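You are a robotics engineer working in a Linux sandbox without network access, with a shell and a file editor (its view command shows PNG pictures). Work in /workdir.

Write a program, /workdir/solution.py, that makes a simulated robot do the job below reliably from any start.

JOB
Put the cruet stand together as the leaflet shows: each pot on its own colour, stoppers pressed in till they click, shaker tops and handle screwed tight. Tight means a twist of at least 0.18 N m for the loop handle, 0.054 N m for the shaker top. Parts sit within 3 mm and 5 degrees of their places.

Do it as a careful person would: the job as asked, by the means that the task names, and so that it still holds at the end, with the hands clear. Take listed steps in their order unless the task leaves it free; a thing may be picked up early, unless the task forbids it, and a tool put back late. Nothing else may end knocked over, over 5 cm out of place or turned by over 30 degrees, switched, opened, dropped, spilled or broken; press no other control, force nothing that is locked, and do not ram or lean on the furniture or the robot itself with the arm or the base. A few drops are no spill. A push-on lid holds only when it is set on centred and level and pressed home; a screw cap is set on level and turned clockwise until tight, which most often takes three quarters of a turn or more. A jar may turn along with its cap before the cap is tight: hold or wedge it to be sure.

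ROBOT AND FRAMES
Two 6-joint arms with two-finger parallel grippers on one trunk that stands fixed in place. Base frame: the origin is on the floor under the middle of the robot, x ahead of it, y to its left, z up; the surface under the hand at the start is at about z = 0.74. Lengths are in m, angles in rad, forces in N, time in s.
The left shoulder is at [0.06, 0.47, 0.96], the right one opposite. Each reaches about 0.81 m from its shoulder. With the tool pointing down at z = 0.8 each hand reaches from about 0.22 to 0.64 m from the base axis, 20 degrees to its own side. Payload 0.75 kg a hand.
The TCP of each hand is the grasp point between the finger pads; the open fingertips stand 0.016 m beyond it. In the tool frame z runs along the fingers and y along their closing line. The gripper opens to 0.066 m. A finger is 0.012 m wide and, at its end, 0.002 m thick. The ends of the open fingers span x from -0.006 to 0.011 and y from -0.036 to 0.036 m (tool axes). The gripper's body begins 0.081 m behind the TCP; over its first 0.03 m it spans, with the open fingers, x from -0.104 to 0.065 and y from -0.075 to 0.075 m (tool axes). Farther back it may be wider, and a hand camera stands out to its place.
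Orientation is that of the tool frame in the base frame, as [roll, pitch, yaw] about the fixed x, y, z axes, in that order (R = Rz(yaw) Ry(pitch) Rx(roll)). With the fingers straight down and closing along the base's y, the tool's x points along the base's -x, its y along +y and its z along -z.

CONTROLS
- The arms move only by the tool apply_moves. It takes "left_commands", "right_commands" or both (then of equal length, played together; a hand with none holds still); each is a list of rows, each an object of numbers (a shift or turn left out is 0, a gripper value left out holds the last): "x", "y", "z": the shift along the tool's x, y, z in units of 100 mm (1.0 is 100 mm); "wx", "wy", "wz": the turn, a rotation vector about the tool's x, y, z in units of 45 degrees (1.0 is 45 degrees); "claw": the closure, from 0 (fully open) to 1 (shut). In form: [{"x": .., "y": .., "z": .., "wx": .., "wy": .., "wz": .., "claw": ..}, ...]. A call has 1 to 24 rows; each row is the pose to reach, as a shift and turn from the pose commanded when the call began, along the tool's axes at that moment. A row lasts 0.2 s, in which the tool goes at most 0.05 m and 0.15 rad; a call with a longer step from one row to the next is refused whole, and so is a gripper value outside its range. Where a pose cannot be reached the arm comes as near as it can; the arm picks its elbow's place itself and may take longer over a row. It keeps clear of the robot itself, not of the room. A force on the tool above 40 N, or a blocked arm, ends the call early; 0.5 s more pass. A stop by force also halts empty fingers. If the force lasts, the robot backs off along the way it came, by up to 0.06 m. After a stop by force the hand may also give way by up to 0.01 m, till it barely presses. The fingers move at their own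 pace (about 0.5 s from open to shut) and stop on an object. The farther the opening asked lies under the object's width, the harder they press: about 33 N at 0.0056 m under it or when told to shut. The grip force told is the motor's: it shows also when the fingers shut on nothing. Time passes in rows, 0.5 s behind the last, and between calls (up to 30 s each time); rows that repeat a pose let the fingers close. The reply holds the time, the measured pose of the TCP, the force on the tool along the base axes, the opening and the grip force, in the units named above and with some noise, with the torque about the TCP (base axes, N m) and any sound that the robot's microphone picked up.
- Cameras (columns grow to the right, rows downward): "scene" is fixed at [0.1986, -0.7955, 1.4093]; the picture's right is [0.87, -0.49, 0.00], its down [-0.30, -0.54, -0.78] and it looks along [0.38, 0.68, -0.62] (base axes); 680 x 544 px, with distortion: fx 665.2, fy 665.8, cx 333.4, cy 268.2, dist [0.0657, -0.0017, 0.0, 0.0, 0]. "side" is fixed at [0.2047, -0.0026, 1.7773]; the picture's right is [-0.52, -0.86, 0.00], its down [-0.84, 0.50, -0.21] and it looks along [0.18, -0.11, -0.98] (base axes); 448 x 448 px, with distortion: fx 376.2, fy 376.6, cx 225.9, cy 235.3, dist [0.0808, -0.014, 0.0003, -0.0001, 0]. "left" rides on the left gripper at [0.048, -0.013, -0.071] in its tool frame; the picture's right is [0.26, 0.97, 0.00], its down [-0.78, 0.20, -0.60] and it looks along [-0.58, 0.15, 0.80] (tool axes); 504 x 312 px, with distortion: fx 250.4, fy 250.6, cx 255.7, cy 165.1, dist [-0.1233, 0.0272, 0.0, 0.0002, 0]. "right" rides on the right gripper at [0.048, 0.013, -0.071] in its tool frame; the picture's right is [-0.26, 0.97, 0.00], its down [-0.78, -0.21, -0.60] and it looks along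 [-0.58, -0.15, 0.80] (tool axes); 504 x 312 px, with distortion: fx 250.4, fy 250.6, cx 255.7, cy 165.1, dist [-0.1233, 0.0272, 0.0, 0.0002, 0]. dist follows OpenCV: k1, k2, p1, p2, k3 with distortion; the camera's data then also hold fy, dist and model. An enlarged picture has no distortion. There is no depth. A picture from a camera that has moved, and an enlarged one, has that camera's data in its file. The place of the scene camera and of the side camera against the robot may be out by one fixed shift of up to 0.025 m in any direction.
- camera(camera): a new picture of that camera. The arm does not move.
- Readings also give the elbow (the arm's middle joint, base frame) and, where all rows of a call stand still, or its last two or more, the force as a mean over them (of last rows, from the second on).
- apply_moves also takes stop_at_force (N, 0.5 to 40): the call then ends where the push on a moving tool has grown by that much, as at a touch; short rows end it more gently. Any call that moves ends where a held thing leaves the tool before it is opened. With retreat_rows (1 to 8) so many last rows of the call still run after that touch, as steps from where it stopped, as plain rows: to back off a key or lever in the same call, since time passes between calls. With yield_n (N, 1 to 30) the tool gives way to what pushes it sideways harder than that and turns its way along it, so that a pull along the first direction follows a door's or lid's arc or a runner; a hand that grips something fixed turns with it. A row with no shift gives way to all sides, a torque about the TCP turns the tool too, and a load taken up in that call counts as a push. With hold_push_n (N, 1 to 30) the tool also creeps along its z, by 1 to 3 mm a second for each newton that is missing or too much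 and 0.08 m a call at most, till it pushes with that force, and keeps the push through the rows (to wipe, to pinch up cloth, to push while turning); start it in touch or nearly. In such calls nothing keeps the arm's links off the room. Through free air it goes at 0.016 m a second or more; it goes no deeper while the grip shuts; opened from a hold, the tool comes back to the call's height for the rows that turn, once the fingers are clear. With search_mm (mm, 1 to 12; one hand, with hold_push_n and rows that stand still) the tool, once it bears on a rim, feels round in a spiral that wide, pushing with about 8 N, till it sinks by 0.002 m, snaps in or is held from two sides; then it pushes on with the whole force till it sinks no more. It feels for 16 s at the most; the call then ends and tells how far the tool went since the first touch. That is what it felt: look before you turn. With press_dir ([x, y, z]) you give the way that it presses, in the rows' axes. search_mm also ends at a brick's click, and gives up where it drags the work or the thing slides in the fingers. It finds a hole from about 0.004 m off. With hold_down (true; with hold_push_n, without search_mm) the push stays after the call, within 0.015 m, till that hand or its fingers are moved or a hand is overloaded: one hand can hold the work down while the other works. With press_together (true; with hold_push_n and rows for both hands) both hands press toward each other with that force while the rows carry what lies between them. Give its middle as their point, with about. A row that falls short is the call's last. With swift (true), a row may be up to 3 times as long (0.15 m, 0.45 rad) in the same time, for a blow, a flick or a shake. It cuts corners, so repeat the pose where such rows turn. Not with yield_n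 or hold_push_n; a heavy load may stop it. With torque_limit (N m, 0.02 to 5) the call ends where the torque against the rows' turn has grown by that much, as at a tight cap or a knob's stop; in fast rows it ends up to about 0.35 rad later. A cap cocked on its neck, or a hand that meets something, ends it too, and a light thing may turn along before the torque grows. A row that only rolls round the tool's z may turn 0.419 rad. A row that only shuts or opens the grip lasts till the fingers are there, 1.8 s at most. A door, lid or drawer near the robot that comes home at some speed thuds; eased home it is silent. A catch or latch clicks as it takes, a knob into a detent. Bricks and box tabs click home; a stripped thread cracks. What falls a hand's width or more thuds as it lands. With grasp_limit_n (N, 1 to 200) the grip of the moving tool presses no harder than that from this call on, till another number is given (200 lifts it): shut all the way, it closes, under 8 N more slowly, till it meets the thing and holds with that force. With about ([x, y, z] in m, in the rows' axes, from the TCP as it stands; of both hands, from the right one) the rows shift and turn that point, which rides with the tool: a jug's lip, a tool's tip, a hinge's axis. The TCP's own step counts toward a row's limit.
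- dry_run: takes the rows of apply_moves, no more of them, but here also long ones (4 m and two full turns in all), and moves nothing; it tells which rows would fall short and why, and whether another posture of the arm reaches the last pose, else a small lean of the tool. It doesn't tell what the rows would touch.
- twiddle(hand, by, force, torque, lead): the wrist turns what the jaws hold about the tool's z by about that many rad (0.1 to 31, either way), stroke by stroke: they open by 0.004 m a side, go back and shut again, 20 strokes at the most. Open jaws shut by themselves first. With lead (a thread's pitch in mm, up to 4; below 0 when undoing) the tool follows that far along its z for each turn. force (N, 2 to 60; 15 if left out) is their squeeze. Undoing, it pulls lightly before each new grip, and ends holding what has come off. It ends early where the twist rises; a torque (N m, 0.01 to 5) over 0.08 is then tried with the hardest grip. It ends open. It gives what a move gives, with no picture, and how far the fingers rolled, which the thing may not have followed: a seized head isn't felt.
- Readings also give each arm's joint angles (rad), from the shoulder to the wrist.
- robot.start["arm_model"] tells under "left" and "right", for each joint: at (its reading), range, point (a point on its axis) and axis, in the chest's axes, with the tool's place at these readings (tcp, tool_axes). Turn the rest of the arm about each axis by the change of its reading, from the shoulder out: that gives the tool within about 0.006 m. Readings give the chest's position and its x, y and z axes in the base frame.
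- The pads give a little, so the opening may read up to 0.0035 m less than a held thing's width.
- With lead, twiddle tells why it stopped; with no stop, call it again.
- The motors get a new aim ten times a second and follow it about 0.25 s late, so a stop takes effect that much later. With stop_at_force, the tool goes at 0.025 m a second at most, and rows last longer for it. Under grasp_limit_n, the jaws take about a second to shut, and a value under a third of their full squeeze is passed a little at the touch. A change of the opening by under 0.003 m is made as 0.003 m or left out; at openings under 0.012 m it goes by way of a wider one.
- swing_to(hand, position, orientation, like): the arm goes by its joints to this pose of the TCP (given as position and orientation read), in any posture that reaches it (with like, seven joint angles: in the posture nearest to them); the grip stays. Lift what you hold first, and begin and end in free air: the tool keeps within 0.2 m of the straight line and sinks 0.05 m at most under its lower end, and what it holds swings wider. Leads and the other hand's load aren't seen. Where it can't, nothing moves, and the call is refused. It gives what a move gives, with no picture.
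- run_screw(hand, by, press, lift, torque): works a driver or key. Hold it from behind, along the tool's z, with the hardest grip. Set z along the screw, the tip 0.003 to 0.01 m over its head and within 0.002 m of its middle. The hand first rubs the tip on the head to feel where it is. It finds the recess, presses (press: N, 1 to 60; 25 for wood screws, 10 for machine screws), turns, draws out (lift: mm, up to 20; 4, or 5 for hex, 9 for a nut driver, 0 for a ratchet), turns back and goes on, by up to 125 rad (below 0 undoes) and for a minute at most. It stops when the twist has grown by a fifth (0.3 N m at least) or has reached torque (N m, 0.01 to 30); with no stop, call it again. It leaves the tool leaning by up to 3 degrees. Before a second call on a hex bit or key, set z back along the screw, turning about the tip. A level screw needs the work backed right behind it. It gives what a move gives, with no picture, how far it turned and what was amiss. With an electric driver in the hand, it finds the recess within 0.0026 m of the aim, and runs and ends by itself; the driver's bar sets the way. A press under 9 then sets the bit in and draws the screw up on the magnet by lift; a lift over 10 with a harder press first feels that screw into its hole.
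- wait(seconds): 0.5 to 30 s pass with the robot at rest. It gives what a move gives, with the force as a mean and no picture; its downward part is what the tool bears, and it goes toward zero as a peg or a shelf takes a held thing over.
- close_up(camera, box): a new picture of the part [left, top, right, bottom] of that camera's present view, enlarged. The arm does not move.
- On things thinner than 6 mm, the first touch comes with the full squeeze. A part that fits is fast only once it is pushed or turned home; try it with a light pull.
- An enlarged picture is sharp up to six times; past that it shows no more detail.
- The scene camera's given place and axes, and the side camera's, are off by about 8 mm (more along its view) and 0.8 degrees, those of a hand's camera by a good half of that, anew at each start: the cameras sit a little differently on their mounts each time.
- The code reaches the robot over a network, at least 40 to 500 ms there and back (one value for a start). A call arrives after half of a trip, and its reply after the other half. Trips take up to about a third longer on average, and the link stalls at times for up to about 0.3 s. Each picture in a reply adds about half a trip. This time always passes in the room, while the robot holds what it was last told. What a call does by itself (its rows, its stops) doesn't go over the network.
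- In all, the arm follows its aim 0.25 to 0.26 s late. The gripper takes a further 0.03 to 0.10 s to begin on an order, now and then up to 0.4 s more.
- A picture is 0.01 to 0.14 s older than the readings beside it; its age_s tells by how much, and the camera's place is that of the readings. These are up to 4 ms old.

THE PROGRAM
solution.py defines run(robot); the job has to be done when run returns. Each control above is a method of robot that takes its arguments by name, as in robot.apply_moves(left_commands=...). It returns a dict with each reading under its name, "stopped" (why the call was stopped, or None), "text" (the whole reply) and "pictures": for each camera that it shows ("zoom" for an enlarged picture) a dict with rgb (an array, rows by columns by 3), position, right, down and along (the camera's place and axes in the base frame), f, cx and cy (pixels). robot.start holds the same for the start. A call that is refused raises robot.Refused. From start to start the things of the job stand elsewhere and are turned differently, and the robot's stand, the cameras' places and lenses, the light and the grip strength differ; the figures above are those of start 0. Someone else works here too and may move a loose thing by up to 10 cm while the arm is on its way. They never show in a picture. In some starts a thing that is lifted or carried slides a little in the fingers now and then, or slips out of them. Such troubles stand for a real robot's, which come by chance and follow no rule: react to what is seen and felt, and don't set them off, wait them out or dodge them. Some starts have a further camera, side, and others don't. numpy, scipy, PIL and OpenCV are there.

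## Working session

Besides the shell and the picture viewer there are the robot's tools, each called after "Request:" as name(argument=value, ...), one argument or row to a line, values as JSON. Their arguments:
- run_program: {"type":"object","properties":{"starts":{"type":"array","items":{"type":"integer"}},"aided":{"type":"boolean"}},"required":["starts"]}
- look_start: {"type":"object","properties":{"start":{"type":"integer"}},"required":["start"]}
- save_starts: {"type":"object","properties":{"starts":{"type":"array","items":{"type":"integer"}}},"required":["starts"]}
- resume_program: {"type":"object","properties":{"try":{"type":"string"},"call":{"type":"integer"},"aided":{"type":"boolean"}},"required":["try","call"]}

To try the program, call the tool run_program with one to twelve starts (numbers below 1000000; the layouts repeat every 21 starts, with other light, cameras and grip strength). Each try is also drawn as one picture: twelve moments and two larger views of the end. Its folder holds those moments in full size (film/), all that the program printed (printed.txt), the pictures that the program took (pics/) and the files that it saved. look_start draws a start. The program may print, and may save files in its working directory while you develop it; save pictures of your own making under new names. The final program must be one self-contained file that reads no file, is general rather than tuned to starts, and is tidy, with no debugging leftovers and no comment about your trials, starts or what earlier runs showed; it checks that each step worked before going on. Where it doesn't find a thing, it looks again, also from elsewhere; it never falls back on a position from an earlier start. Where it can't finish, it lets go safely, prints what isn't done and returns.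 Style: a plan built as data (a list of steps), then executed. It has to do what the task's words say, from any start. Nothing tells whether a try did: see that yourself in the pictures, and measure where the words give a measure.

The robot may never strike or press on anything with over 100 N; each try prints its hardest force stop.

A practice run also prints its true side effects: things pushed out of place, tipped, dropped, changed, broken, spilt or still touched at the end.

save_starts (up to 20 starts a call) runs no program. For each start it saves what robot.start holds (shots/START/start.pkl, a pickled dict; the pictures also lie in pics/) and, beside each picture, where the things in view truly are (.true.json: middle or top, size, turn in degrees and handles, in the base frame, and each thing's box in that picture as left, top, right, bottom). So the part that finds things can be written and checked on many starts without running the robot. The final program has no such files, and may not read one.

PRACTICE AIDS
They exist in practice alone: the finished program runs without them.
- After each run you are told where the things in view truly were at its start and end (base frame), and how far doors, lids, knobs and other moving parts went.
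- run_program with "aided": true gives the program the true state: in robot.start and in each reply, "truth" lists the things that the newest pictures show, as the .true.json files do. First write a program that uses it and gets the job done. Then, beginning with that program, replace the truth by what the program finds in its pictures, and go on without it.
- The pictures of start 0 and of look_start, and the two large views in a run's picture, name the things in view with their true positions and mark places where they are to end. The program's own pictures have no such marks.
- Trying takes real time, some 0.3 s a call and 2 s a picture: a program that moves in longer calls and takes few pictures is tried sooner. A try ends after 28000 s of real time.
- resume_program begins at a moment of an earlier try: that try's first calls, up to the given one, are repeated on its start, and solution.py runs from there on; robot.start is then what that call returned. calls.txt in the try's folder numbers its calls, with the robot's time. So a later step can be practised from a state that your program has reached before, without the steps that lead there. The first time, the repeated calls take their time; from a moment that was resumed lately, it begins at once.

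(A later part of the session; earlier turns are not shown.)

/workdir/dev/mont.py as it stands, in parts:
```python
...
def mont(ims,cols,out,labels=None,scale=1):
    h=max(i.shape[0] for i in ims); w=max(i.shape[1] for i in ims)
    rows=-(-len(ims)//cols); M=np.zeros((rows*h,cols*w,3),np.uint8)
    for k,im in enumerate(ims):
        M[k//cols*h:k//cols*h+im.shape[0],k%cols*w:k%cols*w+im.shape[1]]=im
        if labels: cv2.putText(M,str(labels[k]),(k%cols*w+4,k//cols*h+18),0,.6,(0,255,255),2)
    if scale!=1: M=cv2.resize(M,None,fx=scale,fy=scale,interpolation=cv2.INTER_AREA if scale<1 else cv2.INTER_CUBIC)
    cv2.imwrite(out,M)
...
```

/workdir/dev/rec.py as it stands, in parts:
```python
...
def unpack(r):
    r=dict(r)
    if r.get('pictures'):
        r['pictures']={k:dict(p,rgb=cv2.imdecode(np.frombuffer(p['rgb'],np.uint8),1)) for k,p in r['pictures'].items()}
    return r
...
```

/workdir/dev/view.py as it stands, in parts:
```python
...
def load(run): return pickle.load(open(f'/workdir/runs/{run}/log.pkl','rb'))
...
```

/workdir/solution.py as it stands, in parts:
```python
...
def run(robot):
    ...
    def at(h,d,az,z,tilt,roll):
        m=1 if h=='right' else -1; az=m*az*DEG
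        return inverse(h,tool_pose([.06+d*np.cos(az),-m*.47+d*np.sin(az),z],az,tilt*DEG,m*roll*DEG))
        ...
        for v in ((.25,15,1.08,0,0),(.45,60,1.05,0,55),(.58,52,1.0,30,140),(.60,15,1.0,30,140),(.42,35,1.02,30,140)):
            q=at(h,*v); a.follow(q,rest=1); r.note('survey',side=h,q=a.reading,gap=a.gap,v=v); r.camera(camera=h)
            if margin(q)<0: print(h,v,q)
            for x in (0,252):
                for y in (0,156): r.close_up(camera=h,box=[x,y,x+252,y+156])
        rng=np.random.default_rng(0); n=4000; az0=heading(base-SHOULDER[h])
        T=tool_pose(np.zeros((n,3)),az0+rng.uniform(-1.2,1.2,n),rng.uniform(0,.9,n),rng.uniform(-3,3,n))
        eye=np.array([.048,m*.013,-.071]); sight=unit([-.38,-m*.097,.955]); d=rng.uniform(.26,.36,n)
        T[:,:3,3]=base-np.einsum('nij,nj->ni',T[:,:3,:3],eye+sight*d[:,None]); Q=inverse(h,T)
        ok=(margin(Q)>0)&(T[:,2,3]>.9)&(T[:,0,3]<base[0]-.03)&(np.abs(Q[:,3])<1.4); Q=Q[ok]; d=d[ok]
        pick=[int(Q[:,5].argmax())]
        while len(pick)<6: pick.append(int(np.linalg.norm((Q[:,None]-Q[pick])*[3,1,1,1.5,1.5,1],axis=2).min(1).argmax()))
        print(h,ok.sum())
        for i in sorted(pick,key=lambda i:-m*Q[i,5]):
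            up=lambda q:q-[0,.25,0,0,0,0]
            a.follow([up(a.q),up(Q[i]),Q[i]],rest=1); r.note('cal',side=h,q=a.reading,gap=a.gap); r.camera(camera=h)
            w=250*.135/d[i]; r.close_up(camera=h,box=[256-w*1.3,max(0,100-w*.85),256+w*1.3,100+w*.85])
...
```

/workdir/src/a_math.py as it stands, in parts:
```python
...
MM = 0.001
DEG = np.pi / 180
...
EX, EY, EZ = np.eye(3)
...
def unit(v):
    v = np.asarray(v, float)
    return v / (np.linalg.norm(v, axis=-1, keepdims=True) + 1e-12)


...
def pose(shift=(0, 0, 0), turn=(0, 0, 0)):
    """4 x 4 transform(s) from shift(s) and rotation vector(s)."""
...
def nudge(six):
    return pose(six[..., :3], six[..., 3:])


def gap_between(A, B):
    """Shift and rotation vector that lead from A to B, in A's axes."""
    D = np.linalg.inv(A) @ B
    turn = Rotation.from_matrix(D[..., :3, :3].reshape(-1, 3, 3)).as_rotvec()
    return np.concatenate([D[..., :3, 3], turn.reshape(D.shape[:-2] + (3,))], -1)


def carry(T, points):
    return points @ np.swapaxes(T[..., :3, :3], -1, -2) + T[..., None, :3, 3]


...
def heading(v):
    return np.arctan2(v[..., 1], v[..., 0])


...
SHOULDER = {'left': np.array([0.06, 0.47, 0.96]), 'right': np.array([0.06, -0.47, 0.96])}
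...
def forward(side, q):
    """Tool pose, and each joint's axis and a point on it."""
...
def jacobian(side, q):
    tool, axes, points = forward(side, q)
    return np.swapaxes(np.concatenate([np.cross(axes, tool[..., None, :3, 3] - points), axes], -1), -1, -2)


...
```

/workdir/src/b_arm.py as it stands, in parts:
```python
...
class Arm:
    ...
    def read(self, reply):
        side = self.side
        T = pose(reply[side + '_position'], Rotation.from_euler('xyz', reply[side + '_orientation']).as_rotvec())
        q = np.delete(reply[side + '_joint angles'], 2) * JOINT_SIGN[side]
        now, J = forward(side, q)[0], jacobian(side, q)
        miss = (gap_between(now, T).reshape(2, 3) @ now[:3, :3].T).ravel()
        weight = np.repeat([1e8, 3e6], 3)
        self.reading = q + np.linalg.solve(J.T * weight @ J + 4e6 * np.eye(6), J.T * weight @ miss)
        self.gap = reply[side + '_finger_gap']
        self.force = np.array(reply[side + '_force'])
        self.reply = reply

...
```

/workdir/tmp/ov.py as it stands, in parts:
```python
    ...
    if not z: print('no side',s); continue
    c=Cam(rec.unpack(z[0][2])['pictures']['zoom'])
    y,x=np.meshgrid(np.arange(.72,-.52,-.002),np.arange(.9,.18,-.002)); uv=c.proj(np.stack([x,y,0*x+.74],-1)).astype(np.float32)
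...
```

View /workdir/tmp/m.png

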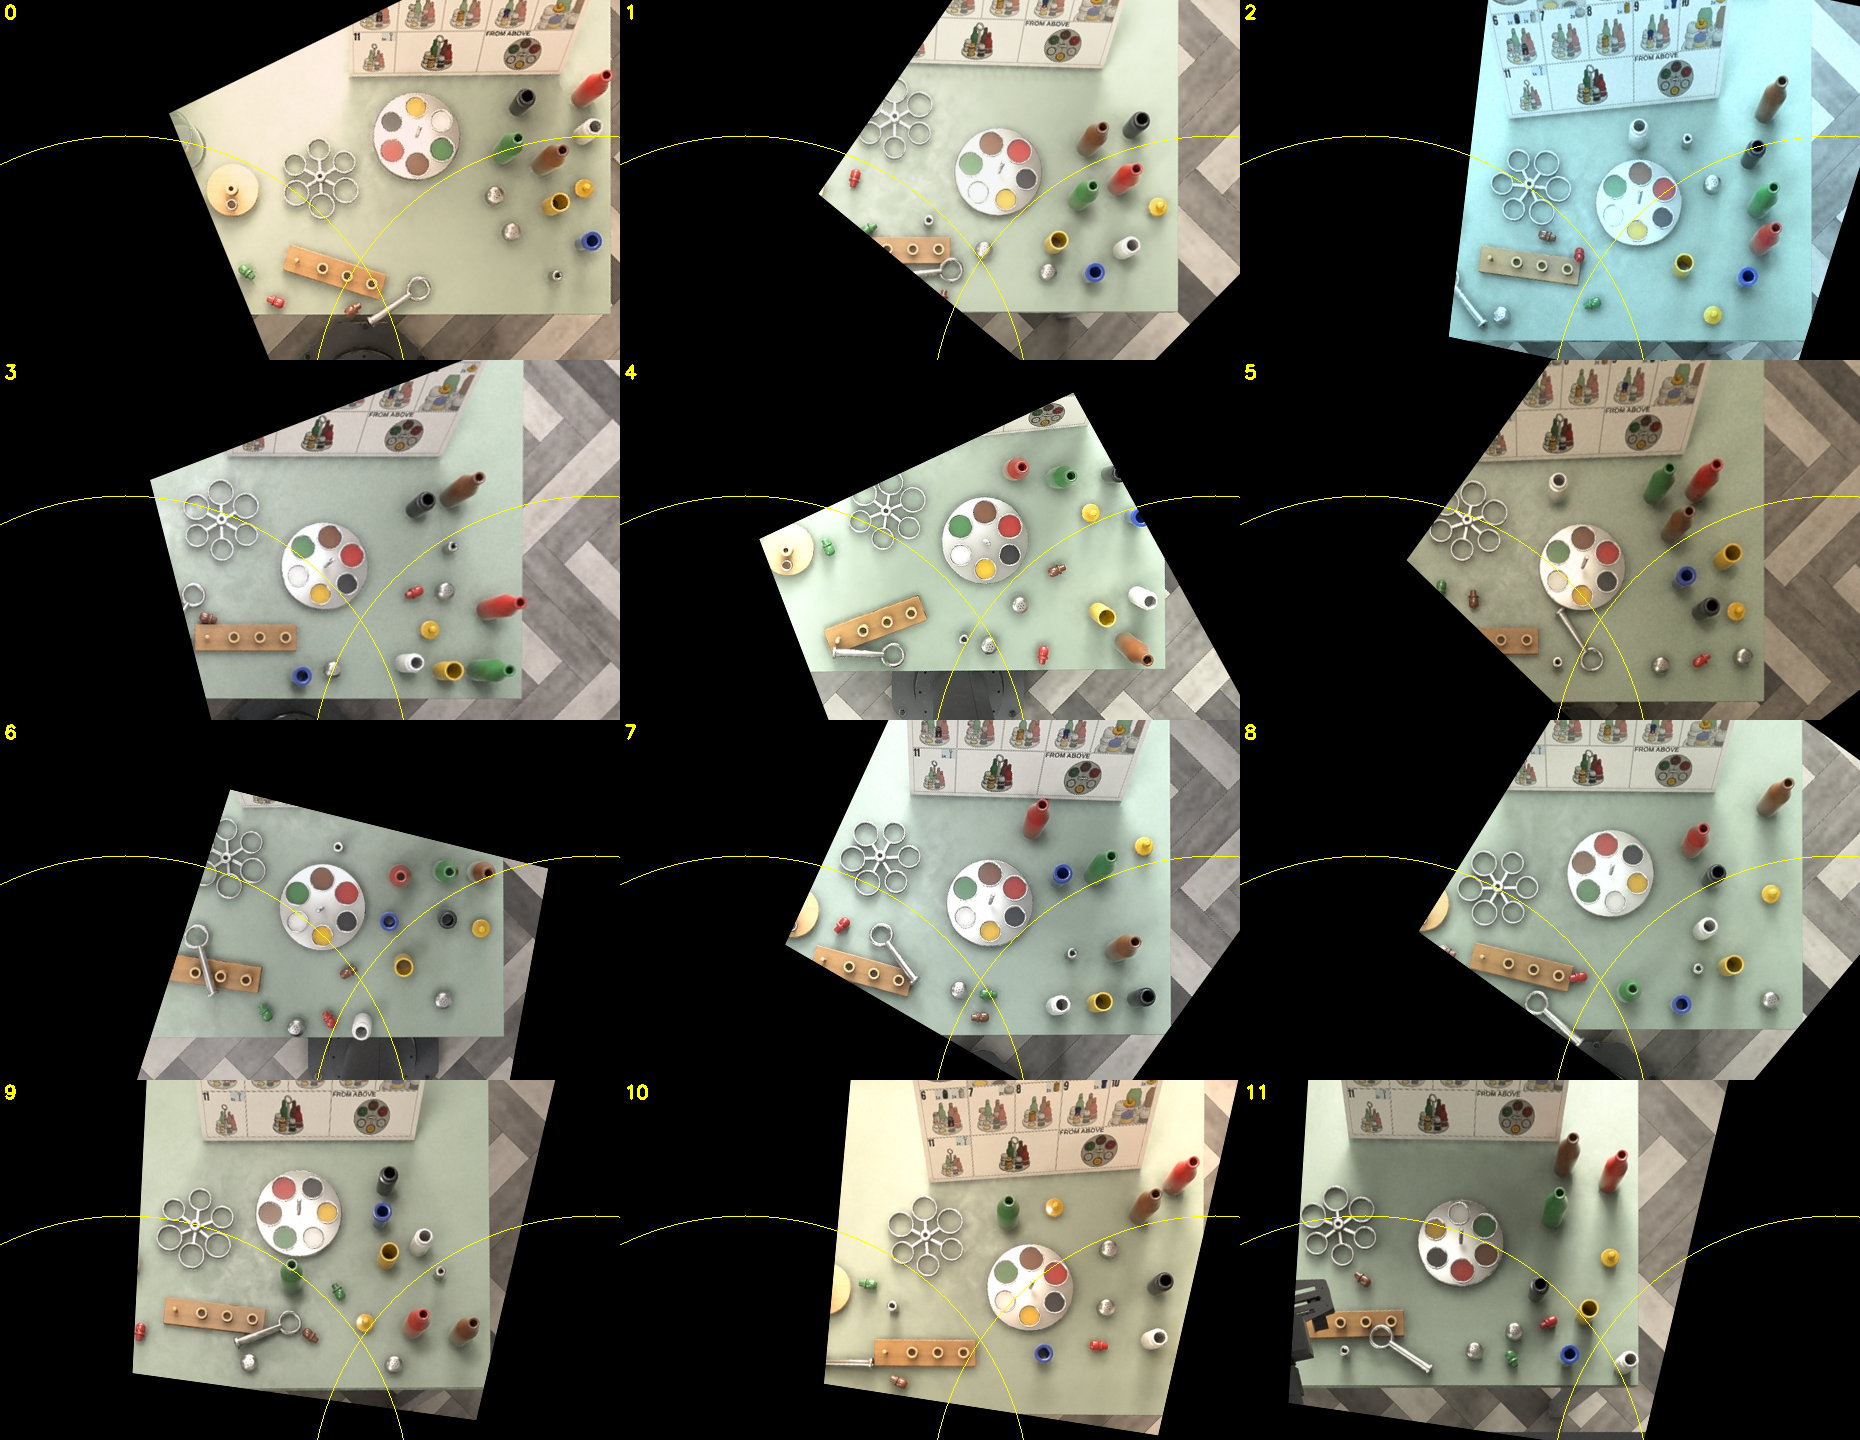

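View /workdir/tmp/m2.png

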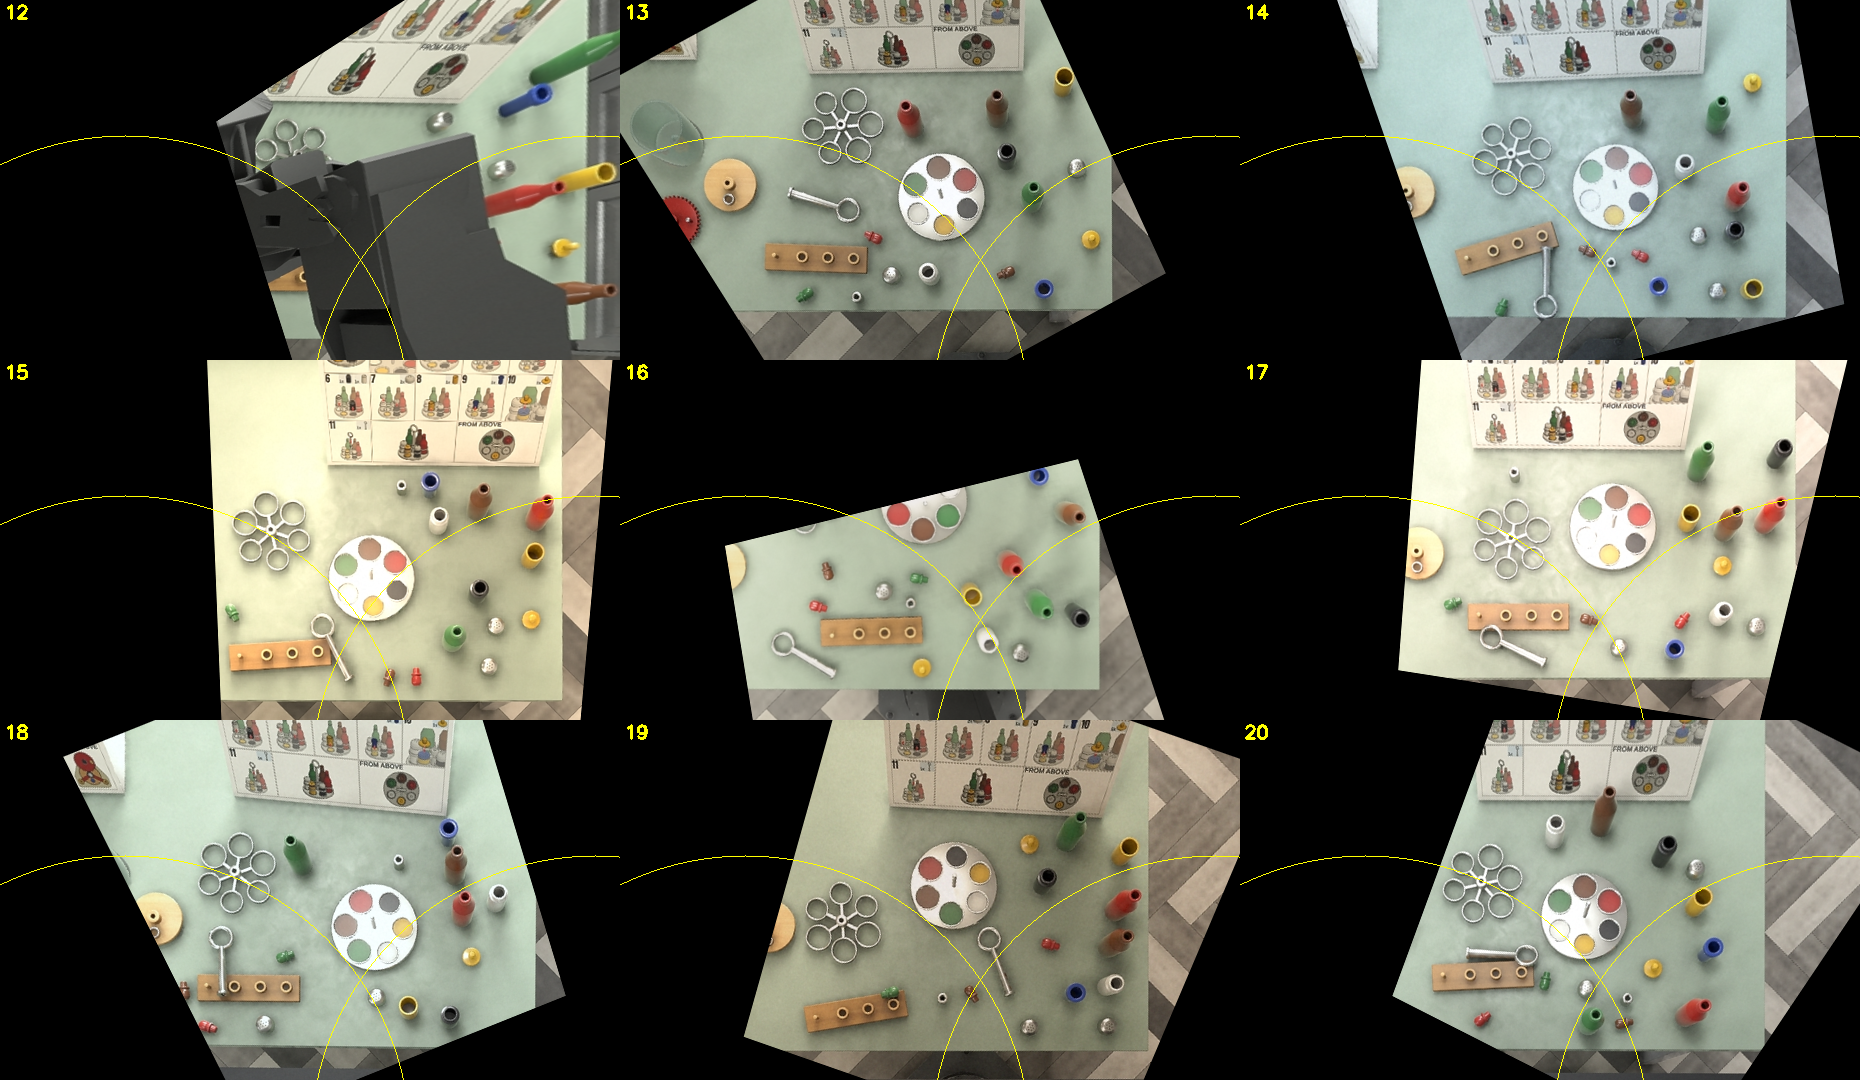

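```bash
cd /workdir
cat > src/c_shape.py <<'E'
from b_arm import *


# -------------------------------------------------------------------- shapes

class Shape:
    """Turned pieces, each a profile of (radius, height) in mm that runs from the foot outward and up.

    A piece is (profile, frame, creases): creases lists the corners that show as a line."""

    def __init__(self, *pieces, lines=(), step=1.6):
        rows, cones = [], []
        for profile, frame, creases in pieces:
            profile = np.array(profile, float)
            run = np.diff(profile, axis=0)
            normal = unit(run[:, ::-1] * (1, -1))
            closed = np.allclose(profile[0], profile[-1])
            for i, ((r, z), (dr, dz)) in enumerate(zip(profile, run)):
                cones.append(np.r_[frame[:3, 3], frame[:3, 2], np.array([r, z, dr, dz]) * MM])
                convex = run[i - 1, 0] * dz - run[i - 1, 1] * dr > 0
                if r > 0 and (i or closed) and (convex or i in creases):
                    a = np.linspace(0, 2 * np.pi, int(2 * np.pi * r / step) + 6, endpoint=False)
                    rows.append(self.edge(frame, a, (r, z), None, normal[i - 1], normal[i], 0, i in creases))
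                if normal[i, 0] > 0.05:
                    count = int(round(np.hypot(dr, dz) / step))
                    for t in (np.arange(count) + 0.5) / max(count, 1):
                        rows.append(self.edge(frame, np.arange(48) * np.pi / 24, profile[i] + t * run[i],
                                              unit(run[i]), normal[i], normal[i], np.pi / 48, False))
        for a, b in np.array(lines, float).reshape(-1, 2, 3):
            points = np.linspace(a, b, int(np.linalg.norm(b - a) / step) + 2)[1:-1] * MM
            rows.append(np.hstack([points, np.tile(np.r_[unit(b - a), EZ, EZ, 1], (len(points), 1))]))
        rows = np.vstack(rows)
        self.points, self.tangents, self.faces = rows[:, :3], rows[:, 3:6], rows[:, 6:12].reshape(-1, 2, 3)
        self.crease = rows[:, 12] > 0
        self.levels = (self.faces * self.points[:, None]).sum(2)
        self.cones = np.array(cones)
        self.middle = (self.points.min(0) + self.points.max(0)) / 2
        self.radius = np.linalg.norm(self.points - self.middle, axis=1).max()

    @staticmethod
    def edge(frame, a, at, along, before, after, half, crease):
        def swept(v, angle):
            return np.stack([v[0] * np.cos(angle), v[0] * np.sin(angle), v[1] + 0 * angle], 1) @ frame[:3, :3].T
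        tangent = swept((1, 0), a + np.pi / 2) if along is None else swept(along, a)
        return np.hstack([swept(at, a) * MM + frame[:3, 3], tangent, swept(before, a - half),
                          swept(after, a + half), np.full((len(a), 1), crease)])

    def outline(self, eye):
        """Points and tangents of the edges that show from eye, in the shape's own frame."""
        front = self.faces @ eye > self.levels
        pick = np.flatnonzero((front[:, 0] != front[:, 1]) | (self.crease & front.any(1)))
        pick = pick[::len(pick) // 600 + 1]
        points = self.points[pick]
        pick = pick[~self.hides(eye, points + 0.15 * MM * unit(self.faces[pick].sum(1)))]
        return self.points[pick], self.tangents[pick]

    def hides(self, eye, points):
        length = np.linalg.norm(points - eye, axis=1)[:, None]
        ray = (points - eye) / length
        start, axis = eye - self.cones[:, :3], self.cones[:, 3:6]
        r0, z0, dr, dz = self.cones[:, 6:].T
        height, climb = (start * axis).sum(1), ray @ axis.T
        u0, u1 = r0 * dz + dr * (height - z0), dr * climb
        rr, rd, dd = (start ** 2).sum(1) - height ** 2, ray @ start.T - height * climb, 1 - climb ** 2
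        a, b, c = dz ** 2 * dd - u1 ** 2, dz ** 2 * rd - u0 * u1, dz ** 2 * rr - u0 ** 2
        flat = np.abs(dz) < 1e-9
        square = np.where(flat, 0, b * b - a * c)
        hit = np.zeros(len(points), bool)
        for sign in (1, -1):
            t = (sign * np.sqrt(np.abs(square)) - b) / np.where(np.abs(a) < 1e-20, 1e-20, a)
            r, z = np.sqrt(np.abs(rr + 2 * t * rd + t * t * dd)) - r0, height + t * climb - z0
            share = (r * dr + z * dz) / (dr * dr + dz * dz)
            hit |= ((square >= 0) & (t > 0) & (t < length - 0.5 * MM) & (np.abs(share - 0.5) <= 0.5)
                    & (np.abs(r * dz - z * dr) < 1e-8)).any(1)
        return hit


def piece(profile, creases=(), at=(0, 0, 0), turn=(0, 0, 0)):
    return profile, pose(np.array(at) * MM, turn), creases


def around(index, radius=56.0):
    return radius * np.cos(index * np.pi / 3), radius * np.sin(index * np.pi / 3), 0


WELLS = ('brown', 'green', 'white', 'yellow', 'black', 'red')
WELL_RADIUS = (22.2, 22.2, 19.2, 19.2, 19.2, 22.2)
DIM = dict(
    base=dict(R=86, h=11.2, c=1.5, rp=4, H=73.6, dr=0, w=1.3, zf=13.3, hr=2),
    gallery=dict(dr=0.1, w=2.6, h=7, ci=1, co=.5, rh=10.2, hh=4.7, hc=1, ch=1),
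    collar=dict(r=10, c=.6, h=4.55, hc=2),
    cruet=dict(r=21, c=1.1, z1=66.5, z2=92.5, rn=10.35, cn=1.1, h=6.75, hc=1.5),
    shaker=dict(r=18, c=1.1, z1=50.9, z2=52.5, rs=16.5, rn=14, cn=.5, h=11, hc=1, H=60.6),
    crock=dict(r=18, c=1.4, cn=.7, h=14.6, hc=1.2),
    liner=dict(r=14, c=1.1, z1=41.5, rf=17.8, cn=.7, h=10.9, hc=1.5),
    lid=dict(rs=10, z1=6.3, r=18, z2=8.5, z3=10.8, rk0=5.4, z4=13.8, rk=6.9, z5=22.7, rt=3.2),
    top=dict(r=17.9, z1=10.5, r2=15.3, z2=16.7, r3=10),
    stopper=dict(rp=6.3, c=1.5, z1=12, z2=15, rf=10.5, rw=8, zw=17, rh=10, z3=20, z4=31, rt=6.5),
    handle=dict(rf=12, z1=4, r1=8, r2=6, z2=95, rt=4.5, R=21.5, zc=117),
    rest=dict(L=100, W=26, h=10, x0=-78, x1=-26, x2=25, x3=76, rs=10.5, ri=6.7, hs=20, rp=3.7, hp=32),
)


def build(k, d):
    g = type('g', (), d)
    if k == 'base':
        return Shape(piece([(0, 0), (g.R, 0), (g.R, g.h - g.c), (g.R - g.c, g.h), (0, g.h)]),
                     piece([(g.rp, g.h), (g.rp, g.H - 1), (g.rp - 1, g.H), (0, g.H)]),
                     *[piece([(r + g.dr + g.w, g.zf + g.hr), (r + g.dr, g.zf), (0, g.zf)], (1,), around(i)) for i, r in enumerate(WELL_RADIUS)], step=2.5)
    if k == 'gallery':
        return Shape(piece([(0, 0), (g.rh, 0), (g.rh, 20 - g.ch), (g.rh - g.ch, 20), (g.hh + g.hc, 20), (g.hh, 20 - g.hc), (g.hh, 2)], (5,)),
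                     *[piece([(r, 0), (r + g.w, 0), (r + g.w, g.h - g.co), (r + g.w - g.co, g.h), (r + g.ci, g.h), (r, g.h - g.ci), (r, 0)], (), around(i)) for i, r in enumerate(np.array(WELL_RADIUS) + g.dr)], step=2.5)
    if k == 'collar':
        return Shape(piece([(0, 0), (g.r - g.c, 0), (g.r, g.c), (g.r, 30 - g.c), (g.r - g.c, 30), (g.h + g.hc, 30), (g.h, 30 - g.hc), (g.h, 2)], (3, 6)), step=1.2)
    if k == 'cruet':
        return Shape(piece([(0, 0), (g.r - g.c, 0), (g.r, g.c), (g.r, g.z1), (g.rn, g.z2), (g.rn, 108 - g.cn), (g.rn - g.cn, 108), (g.h + g.hc, 108), (g.h, 108 - g.hc), (g.h, 80)], (8,)))
    if k == 'shaker':
        return Shape(piece([(0, 0), (g.r - g.c, 0), (g.r, g.c), (g.r, g.z1), (g.rs, g.z2), (g.rn, g.z2), (g.rn, g.H - g.cn), (g.rn - g.cn, g.H), (g.h + g.hc, g.H), (g.h, g.H - g.hc), (g.h, 30)], (9,)))
    if k == 'crock':
        return Shape(piece([(0, 0), (g.r - g.c, 0), (g.r, g.c), (g.r, 52 - g.cn), (g.r - g.cn, 52), (g.h + g.hc, 52), (g.h, 52 - g.hc), (g.h, 4)], (6,)))
    if k == 'liner':
        return Shape(piece([(0, 0), (g.r - g.c, 0), (g.r, g.c), (g.r, g.z1), (g.rf, g.z1), (g.rf, 51 - g.cn), (g.rf - g.cn, 51), (g.h + g.hc, 51), (g.h, 51 - g.hc), (g.h, 4)], (8,)))
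    if k == 'lid':
        return Shape(piece([(0, 0), (g.rs, 0), (g.rs, g.z1), (g.r, g.z1), (g.r, g.z2), (g.rk0, g.z3), (g.rk, g.z4), (g.rk, g.z5), (g.rt, 27), (0, 27)]), step=1.2)
    if k == 'top':
        return Shape(piece([(0, 0), (g.r, 0), (g.r, g.z1), (g.r2, g.z2), (g.r3, 20), (0, 20)], (4,)), step=1.2)
    if k == 'stopper':
        return Shape(piece([(0, 0), (g.rp - g.c, 0), (g.rp, g.c), (g.rp, g.z1), (g.rf, g.z1), (g.rf, g.z2), (g.rw, g.z2), (g.rw, g.zw), (g.rh, g.z3), (g.rh, g.z4), (g.rt, 35), (0, 35)]), step=1)
    if k == 'handle':
        a = np.arange(13) * np.pi / 6
        return Shape(piece([(0, 0), (g.rf, 0), (g.rf, g.z1), (g.r1, g.z1), (g.r2, g.z2), (0, g.z2)]),
                     piece(np.stack([g.R + g.rt * np.cos(a), g.rt * np.sin(a)], 1).round(9), (), (0, 0, g.zc), EY * np.pi / 2))
    if k == 'rest':
        c = [(g.L, g.W, g.h), (-g.L, g.W, g.h), (-g.L, -g.W, g.h), (g.L, -g.W, g.h)]
        return Shape(*[piece([(g.rs, g.h), (g.rs, g.hs), (g.ri, g.hs), (g.ri, g.h)], (1, 2), (x, 0, 0)) for x in (g.x1, g.x2, g.x3)],
                     piece([(g.rp, g.h), (g.rp, g.hp), (0, g.hp)], (), (g.x0, 0, 0)), lines=[(c[i - 1], c[i]) for i in range(4)], step=2.5)


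import json, os
if os.path.exists('/workdir/dev/DIM.json'):
    for k, v in json.load(open('/workdir/dev/DIM.json')).items():
        DIM[k].update({a: b for a, b in v.items() if a in DIM[k]})
SHAPES = {k: build(k, d) for k, d in DIM.items()}
E
cat > src/d_view.py <<'E'
from c_shape import *

FINGER_HULL = np.array([(x, y, z) for z, xs, ys in (
    (12, (-5.5, 5.5), (0, 2)), (-12, (-13, 13), (1.5, 12)), (-38, (-22, 24), (3, 20)),
    (-50, (-27, 28), (4, 22)), (-75, (-20, 20), (6, 24))) for x in xs for y in ys]) * MM


# -------------------------------------------------------------------- vision

class View:
    """A hand camera's picture, with the joint readings and finger gap it was taken at."""

    def __init__(self, picture, side, reading, gap, rig):
        self.side, self.gap, self.rig = side, gap, rig
        self.rgb = picture['rgb']
        self.size = np.array(self.rgb.shape[1::-1])
        self.focal = np.array([picture['f'], picture.get('fy', picture['f'])])
        self.centre = np.array([picture['cx'], picture['cy']])
        self.bend = np.array(picture.get('dist', (0, 0))[:2])
        now = forward(side, reading)[0]
        miss = gap_between(now, camera_frame(picture) @ np.linalg.inv(rig.told[side])).reshape(2, 3) @ now[:3, :3].T
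        J = jacobian(side, reading)
        self.reading = reading + np.linalg.solve(J.T @ J + 1e-4 * np.eye(6), J.T @ miss.ravel())
        self.refresh()

    def refresh(self):
        self.tool = forward(self.side, self.reading + self.rig.offset[self.side])[0]
        self.frame = self.tool @ self.rig.mount(self.side)
        self.eye = self.frame[:3, 3]
        self.blind = np.zeros(self.size[::-1], np.uint8)
        for sign in (1, -1):
            corners = carry(self.tool, (FINGER_HULL + (0, self.gap / 2, 0)) * (1, sign, 1))
            corners = np.linspace(corners[:16], corners[4:], 5).reshape(-1, 3)
            ahead = (corners - self.eye) @ self.frame[:3, 2] > 0.015
            hull = cv2.convexHull(self.project(corners[ahead]).astype(np.int32))
            cv2.fillConvexPoly(self.blind, hull, 1)
            cv2.polylines(self.blind, [hull], True, 1, int(self.focal[0] * 0.03))
        return self

    def project(self, points):
        q = (points - self.eye) @ self.frame[:3, :3]
        flat = q[..., :2] / np.maximum(q[..., 2:], 1e-3)
        r2 = np.minimum((flat ** 2).sum(-1, keepdims=True), 2)
        return flat * (1 + self.bend[0] * r2 + self.bend[1] * r2 ** 2) * self.focal + self.centre

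    def pixel(self, point):
        """The length that a pixel spans at this point."""
        return max((point - self.eye) @ self.frame[:3, 2], 0.02) / self.focal[0]

    def clear(self, uv, border=3):
        """Which pixels lie in the picture and off the fingers."""
        cell = np.clip(uv, 0, self.size - 1).astype(int)
        inside = ((uv >= border) & (uv < self.size - 1 - border)).all(-1)
        return inside & (self.blind[cell[..., 1], cell[..., 0]] == 0)

    def sample(self, uv):
        uv = uv.astype(np.float32)
        return cv2.remap(self.rgb, uv[..., 0], uv[..., 1], cv2.INTER_LINEAR,
                         borderMode=cv2.BORDER_REPLICATE).astype(np.float32)

    def unhidden(self, points, others):
        free = np.ones(len(points), bool)
        for shape, T in others:
            rays, middle = unit(points - self.eye), carry(T, shape.middle[None])[0] - self.eye
            near = np.flatnonzero(free & (middle @ middle - (rays @ middle) ** 2 < shape.radius ** 2))
            if len(near):
                back = np.linalg.inv(T)
                free[near] = ~shape.hides(carry(back, self.eye[None])[0], carry(back, points[near]))
        return free

    def outline(self, shape, T, others=()):
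        points, tangents = shape.outline(carry(np.linalg.inv(T), self.eye[None])[0])
        free = self.unhidden(carry(T, points), others)
        return points[free], tangents[free]

    def trace(self, T, points, tangents):
        """Pixels and edge normals of an outline."""
        uv = self.project(carry(T, points))
        return uv, unit(self.project(carry(T, points + 0.1 * MM * tangents)) - uv)[:, ::-1] * (1, -1)

    def motion(self, T, points):
        """How the points' pixels move with the six freedoms of T."""
        moved = carry(T @ nudge(np.eye(6) * 1e-5), points)
        return np.moveaxis(self.project(moved) - self.project(carry(T, points)), 0, -1) / 1e-5


def camera_frame(picture):
    axes = np.stack([picture['right'], picture['down'], picture['along']], 1)
    return pose(picture['position'], Rotation.from_matrix(axes).as_rotvec())


def edge_field(image):
    """Each pixel's edge direction as a doubled angle, of length near 1 on a clear edge."""
    smooth = cv2.GaussianBlur(image.astype(np.float32), (0, 0), 0.8)
    gx, gy = cv2.Sobel(smooth, -1, 1, 0, scale=1 / 8), cv2.Sobel(smooth, -1, 0, 1, scale=1 / 8)
    xx, yy, xy = (cv2.transform(a * b, np.ones((1, 3))) for a, b in ((gx, gx), (gy, gy), (gx, gy)))
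    return np.dstack([xx - yy, 2 * xy]) / (xx + yy + 60)[..., None]


def slide(view, shape, poses, spread, reach, others=()):
    """Shift each pose's outline over the picture by up to reach; returns (score, pose), best first."""
    middle = carry(poses[0], shape.middle[None])
    pixel = view.pixel(middle[0])
    scale = min(1, pixel / max(0.6 * MM, shape.radius / 60))
    size, shift = int(shape.radius / pixel * scale * 1.35) + 4, int(reach / pixel * scale) + 1
    origin = view.project(middle)[0]
    line = np.arange(-size - shift, size + shift + 1) / scale
    grid = np.dstack(np.meshgrid(line, line)) + origin
    soft = cv2.GaussianBlur(view.rgb, (0, 0), 0.45 / scale)
    patch = cv2.remap(soft, grid.astype(np.float32), None, cv2.INTER_LINEAR, borderMode=cv2.BORDER_REPLICATE)
    clear = view.clear(grid).astype(np.float32)
    field = cv2.GaussianBlur(edge_field(patch) * clear[..., None], (0, 0), 0.8)
    found = []
    for T in poses:
        points, tangents = view.outline(shape, T, others)
        if len(points) < 12:
            continue
        uv, normal = view.trace(T, points, tangents)
        col, row = np.clip(np.round((uv - origin) * scale).astype(int) + size, 0, 2 * size).T
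        stencil = np.zeros((2 * size + 1, 2 * size + 1, 3), np.float32)
        angle = 2 * heading(normal)
        np.add.at(stencil, (row, col), np.stack([np.cos(angle), np.sin(angle), 1 + 0 * angle], 1))
        shown = cv2.matchTemplate(clear, stencil[..., 2].copy(), cv2.TM_CCORR)
        score = cv2.matchTemplate(field, stencil[..., :2].copy(), cv2.TM_CCORR) / (0.7 * shown + 0.3 * len(uv))
        _, best, _, where = cv2.minMaxLoc(score)
        want, anchor = view.project(carry(T, shape.middle[None]))[0] + (np.array(where) - shift) / scale, T
        for _ in range(3):
            J = view.motion(anchor, shape.middle[None])[0] * spread
            miss = want - view.project(carry(anchor, shape.middle[None]))[0]
            anchor = anchor @ nudge(spread * (J.T @ np.linalg.solve(J @ J.T + 1e-3 * np.eye(2), miss)))
        found.append((best, anchor))
    return sorted(found, key=lambda entry: -entry[0])


def nearest_edges(view, uv, normal, reach, blur):
    """Distance along each normal to the most likely edge, and how clear that edge is (0 to 1)."""
    pace = blur / 2
    t = np.arange(-int(reach / pace) - 6, int(reach / pace) + 7) * pace
    tangent = normal[:, ::-1] * (1, -1)
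    across = uv[:, None] + normal[:, None] * t[:, None]
    left, middle, right = (view.sample(across + tangent[:, None] * k * blur) for k in (-1.5, 0, 1.5))
    slope = ndimage.gaussian_filter1d((left + middle + right) / 3, 1.6, axis=1, order=1) * 2
    askew = np.linalg.norm(ndimage.gaussian_filter1d(right - left, 1.6, axis=1), axis=2) / 3
    grey = slope.mean(2, keepdims=True)
    strength = np.linalg.norm(2 * (slope - grey) + 0.6 * grey, axis=2)
    inner = strength[:, 1:-1]
    peak = (inner > strength[:, :-2]) & (inner >= strength[:, 2:]) & (np.abs(t[1:-1]) <= reach)
    clarity = inner ** 2 / (inner ** 2 + 2 * askew[:, 1:-1] ** 2 + 12)
    merit = peak * clarity * inner ** 0.4 * np.exp(-(t[1:-1] / reach) ** 2)
    rows, best = np.arange(len(uv)), merit.argmax(1)
    a, b, c = (strength[rows, best + k] for k in range(3))
    offset = t[best + 1] + pace * np.clip(0.5 * (a - c) / np.minimum(a - 2 * b + c, -1e-6), -0.5, 0.5)
    return offset, (peak * clarity)[rows, best]


class Fit:
    """A shape's pose drawn onto the edges of a picture, held near a prior of the given spread."""

    def __init__(self, view, shape, T, spread, others=(), prior=None, reach=2.5 * MM):
        prior = T if prior is None else prior
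        pixel = view.pixel(carry(T, shape.middle[None])[0])
        blur, finest = max(1, 0.22 * MM / pixel), max(2.2, 0.55 * MM / pixel)
        self.view, self.pose, self.support, self.share, self.weight = view, T, 0, 0, np.zeros((6, 6))
        for turn, span in enumerate(np.geomspace(max(reach / pixel, finest), finest, 6)):
            if turn % 3 == 0:
                points, tangents = view.outline(shape, T)
                free = view.unhidden(carry(T, points), others)
            uv, normal = view.trace(T, points, tangents)
            use = free & view.clear(uv)
            if use.sum() < 12:
                return
            offset, clarity = nearest_edges(view, uv[use], normal[use], span, blur)
            J = np.einsum('nij,ni->nj', view.motion(T, points[use]), normal[use])
            noise = (span / 3) ** 2 * max(1, use.sum() / 40)
            change, drift = np.zeros(6), gap_between(prior, T)
            for _ in range(4):
                weight = clarity / (1 + ((offset - J @ change) / (0.45 * span)) ** 2) ** 2 / noise
                normal_matrix, pull = J.T * weight @ J, J.T * weight @ offset
                change = np.linalg.solve(normal_matrix + np.diag(spread ** -2.), pull - drift / spread ** 2)
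            T = T @ nudge(change)
        self.pose, self.weight, self.pull = T, normal_matrix, pull - normal_matrix @ change
        self.share = use.mean()
        self.support = np.mean(clarity * np.exp(-((offset - J @ change) / (0.7 * finest)) ** 2))
        self.detail = points[use], uv[use], normal[use], offset - J @ change, weight * noise, J


# --------------------------------------------------------------- calibration

class Spot:
    """Where a thing lies, for as long as it is not moved."""

    def __init__(self, T, spread):
        self.pose, self.prior, self.spread = T, T, np.array(spread, float)
        self.doubt = np.diag(self.spread ** 2)


class Rig:
    """Joint offsets, camera mounts and all spots, solved together from every fit so far."""

    SPREAD = np.r_[np.array([2, 0.7, 0.7, 4, 2, 4]) * DEG, [3 * MM] * 3, [0.4 * DEG] * 3]

    def __init__(self, start):
        self.errors = {side: np.zeros(12) for side in SHOULDER}
        self.offset = {side: errors[:6] for side, errors in self.errors.items()}
        self.told, self.sights, self.doubt = {}, [], np.diag(np.tile(self.SPREAD, 2) ** 2)
        for side in SHOULDER:
            tool = pose(start[side + '_position'], Rotation.from_euler('xyz', start[side + '_orientation']).as_rotvec())
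            self.told[side] = np.linalg.inv(tool) @ camera_frame(start['pictures'][side])

    def mount(self, side):
        return self.told[side] @ nudge(self.errors[side][6:])

    def add(self, spot, fit):
        view = fit.view
        floor = np.repeat([0.15 * MM + 0.0006 * np.linalg.norm(fit.pose[:3, 3] - view.eye), 0.15 * DEG], 3)
        soften = np.linalg.inv(np.eye(6) + fit.weight * floor ** 2)
        weight = soften @ fit.weight
        shift = np.linalg.solve(fit.weight + np.diag(np.repeat([0.02, 0.3], 3) ** -2.), fit.pull)
        self.sights.append((spot, view.side, view.reading, np.linalg.inv(view.frame) @ fit.pose, weight, shift))

    def solve(self, rounds=2):
        spots = list({id(sight[0]): sight[0] for sight in self.sights}.values())
        index = np.array([spots.index(sight[0]) for sight in self.sights])
        sides, readings, seen, weights, shifts = (np.array([sight[k] for sight in self.sights]) for k in range(1, 6))
        poses, priors = np.array([s.pose for s in spots]), np.array([s.prior for s in spots])
        firmness = np.array([s.spread for s in spots]) ** -2.
        spread = np.tile(self.SPREAD, 2)
        for _ in range(rounds):
            J, miss = np.zeros((len(index), 6, 24)), np.zeros((len(index), 6))
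            for k, side in enumerate(SHOULDER):
                own = np.flatnonzero(sides == side)
                if len(own):
                    tool, axes, points = forward(side, readings[own] + self.offset[side])
                    camera, T = tool @ self.mount(side), poses[index[own]]
                    lens = np.swapaxes(camera[:, :3, :3], 1, 2)
                    turn = np.concatenate([axes, 0 * lens, lens], 1)
                    pivot = np.concatenate([points, np.repeat(camera[:, None, :3, 3], 6, 1)], 1)
                    move = np.cross(turn, T[:, None, :3, 3] - pivot)
                    move[:, 6:9] = lens
                    twist = np.concatenate([move @ T[:, :3, :3], turn @ T[:, :3, :3]], 2)
                    J[own, :, 12 * k:12 * k + 12] = -np.swapaxes(twist, 1, 2)
                    miss[own] = gap_between(camera @ seen[own], T) - shifts[own]
            errors, drift = np.concatenate(list(self.errors.values())), gap_between(priors, poses)
            trust = np.ones(len(index))
            for _ in range(5):
                W = weights * trust[:, None, None]
                WJ, Wm = W @ J, np.einsum('nij,nj->ni', W, miss)
                own, link, pull = firmness[:, :, None] * np.eye(6), np.zeros((len(spots), 6, 24)), firmness * drift
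                for total, terms in ((own, W), (link, WJ), (pull, Wm)):
                    np.add.at(total, index, terms)
                own = np.linalg.inv(own)
                through = (own @ link).reshape(-1, 24)
                self.doubt = np.linalg.inv(J.reshape(-1, 24).T @ WJ.reshape(-1, 24) + np.diag(spread ** -2.)
                                           - link.reshape(-1, 24).T @ through)
                change = -self.doubt @ (J.reshape(-1, 24).T @ Wm.ravel() + errors / spread ** 2
                                        - through.T @ pull.ravel())
                moves = -np.einsum('nij,nj->ni', own, pull + link @ change)
                left = miss + J @ change + moves[index]
                self.misfit = np.einsum('ni,nij,nj->n', left, weights, left)
                trust = 1 / (1 + self.misfit / 10)
            poses = poses @ nudge(moves)
            for k, side in enumerate(SHOULDER):
                self.errors[side] += change[12 * k:12 * k + 12]
        for spot, T, doubt in zip(spots, poses, own):
            spot.pose, spot.doubt = T, doubt
E
cat > dev/dv.py <<'E'
import sys; sys.path[:0]=['/workdir/src','/workdir/dev']
from d_view import *; import rec; from mont import mont
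np.set_printoptions(precision=2,suppress=True,linewidth=220)
RUNS={s:f'009_start{s}' if s<32 else f'010_start{s}' for s in range(21,42)}
def dataset(s):
    L=rec.read(RUNS[s]); st=L[0][2]; rig=Rig(st); out={'survey':[],'cal':[]}
    for i,l in enumerate(L):
        if l[0]=='note' and l[1]['tag'] in out:
            n=l[1]; pics=[list(rec.unpack(m[2])['pictures'].values())[0] for m in L[i+1:i+(6 if n['tag']=='survey' else 3)]]
            out[n['tag']].append([View(p,n['side'],n['q'],n['gap'],rig) for p in pics])
    truth={}
    for l in L:
        for t in l[2].get('truth',[]): truth[(t['name'],round(t['centre'][0],2),round(t['centre'][1],2))]=t
    return rig,out,list(truth.values())
def draw(view,items,scale=1,others=(),blind=True):
    im=view.rgb[:,:,::-1].copy()
    if blind: im[cv2.morphologyEx(view.blind,cv2.MORPH_GRADIENT,np.ones((2,2)))>0]=(0,200,255)
    im=cv2.resize(im,None,fx=scale,fy=scale,interpolation=cv2.INTER_CUBIC)
    for shape,T in items:
        P,_=view.outline(shape,T,others)
        for u in (view.project(carry(T,P))+.5)*scale-.5:
            if abs(u).max()<1e4: cv2.circle(im,tuple(int(round(a*8)) for a in u),6,(255,0,255),-1,cv2.LINE_AA,3)
    return im
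E
cat > tmp/v1.py <<'E'
from dv import *
rig,D,truth=dataset(int(sys.argv[1]))
mont([draw(v[0],[]) for v in D['survey']]+[draw(v[1],[]) for v in D['cal'][::2]],4,'tmp/m.png',scale=.9)
E
PYTHONPATH=dev python3 tmp/v1.py 23
```

```text
Traceback (most recent call last):
  File "/workdir/tmp/v1.py", line 1, in <module>
    from dv import *
  File "/workdir/dev/dv.py", line 2, in <module>
    from d_view import *; import rec; from mont import mont
    ^^^^^^^^^^^^^^^^^^^^
  File "/workdir/src/d_view.py", line 1, in <module>
    from c_shape import *
  File "/workdir/src/c_shape.py", line 1, in <module>
    from b_arm import *
  File "/workdir/src/b_arm.py", line 1, in <module>
    from a_math import *
  File "/workdir/src/a_math.py", line 1, in <module>
    import cv2
ModuleNotFoundError: No module named 'cv2'
```

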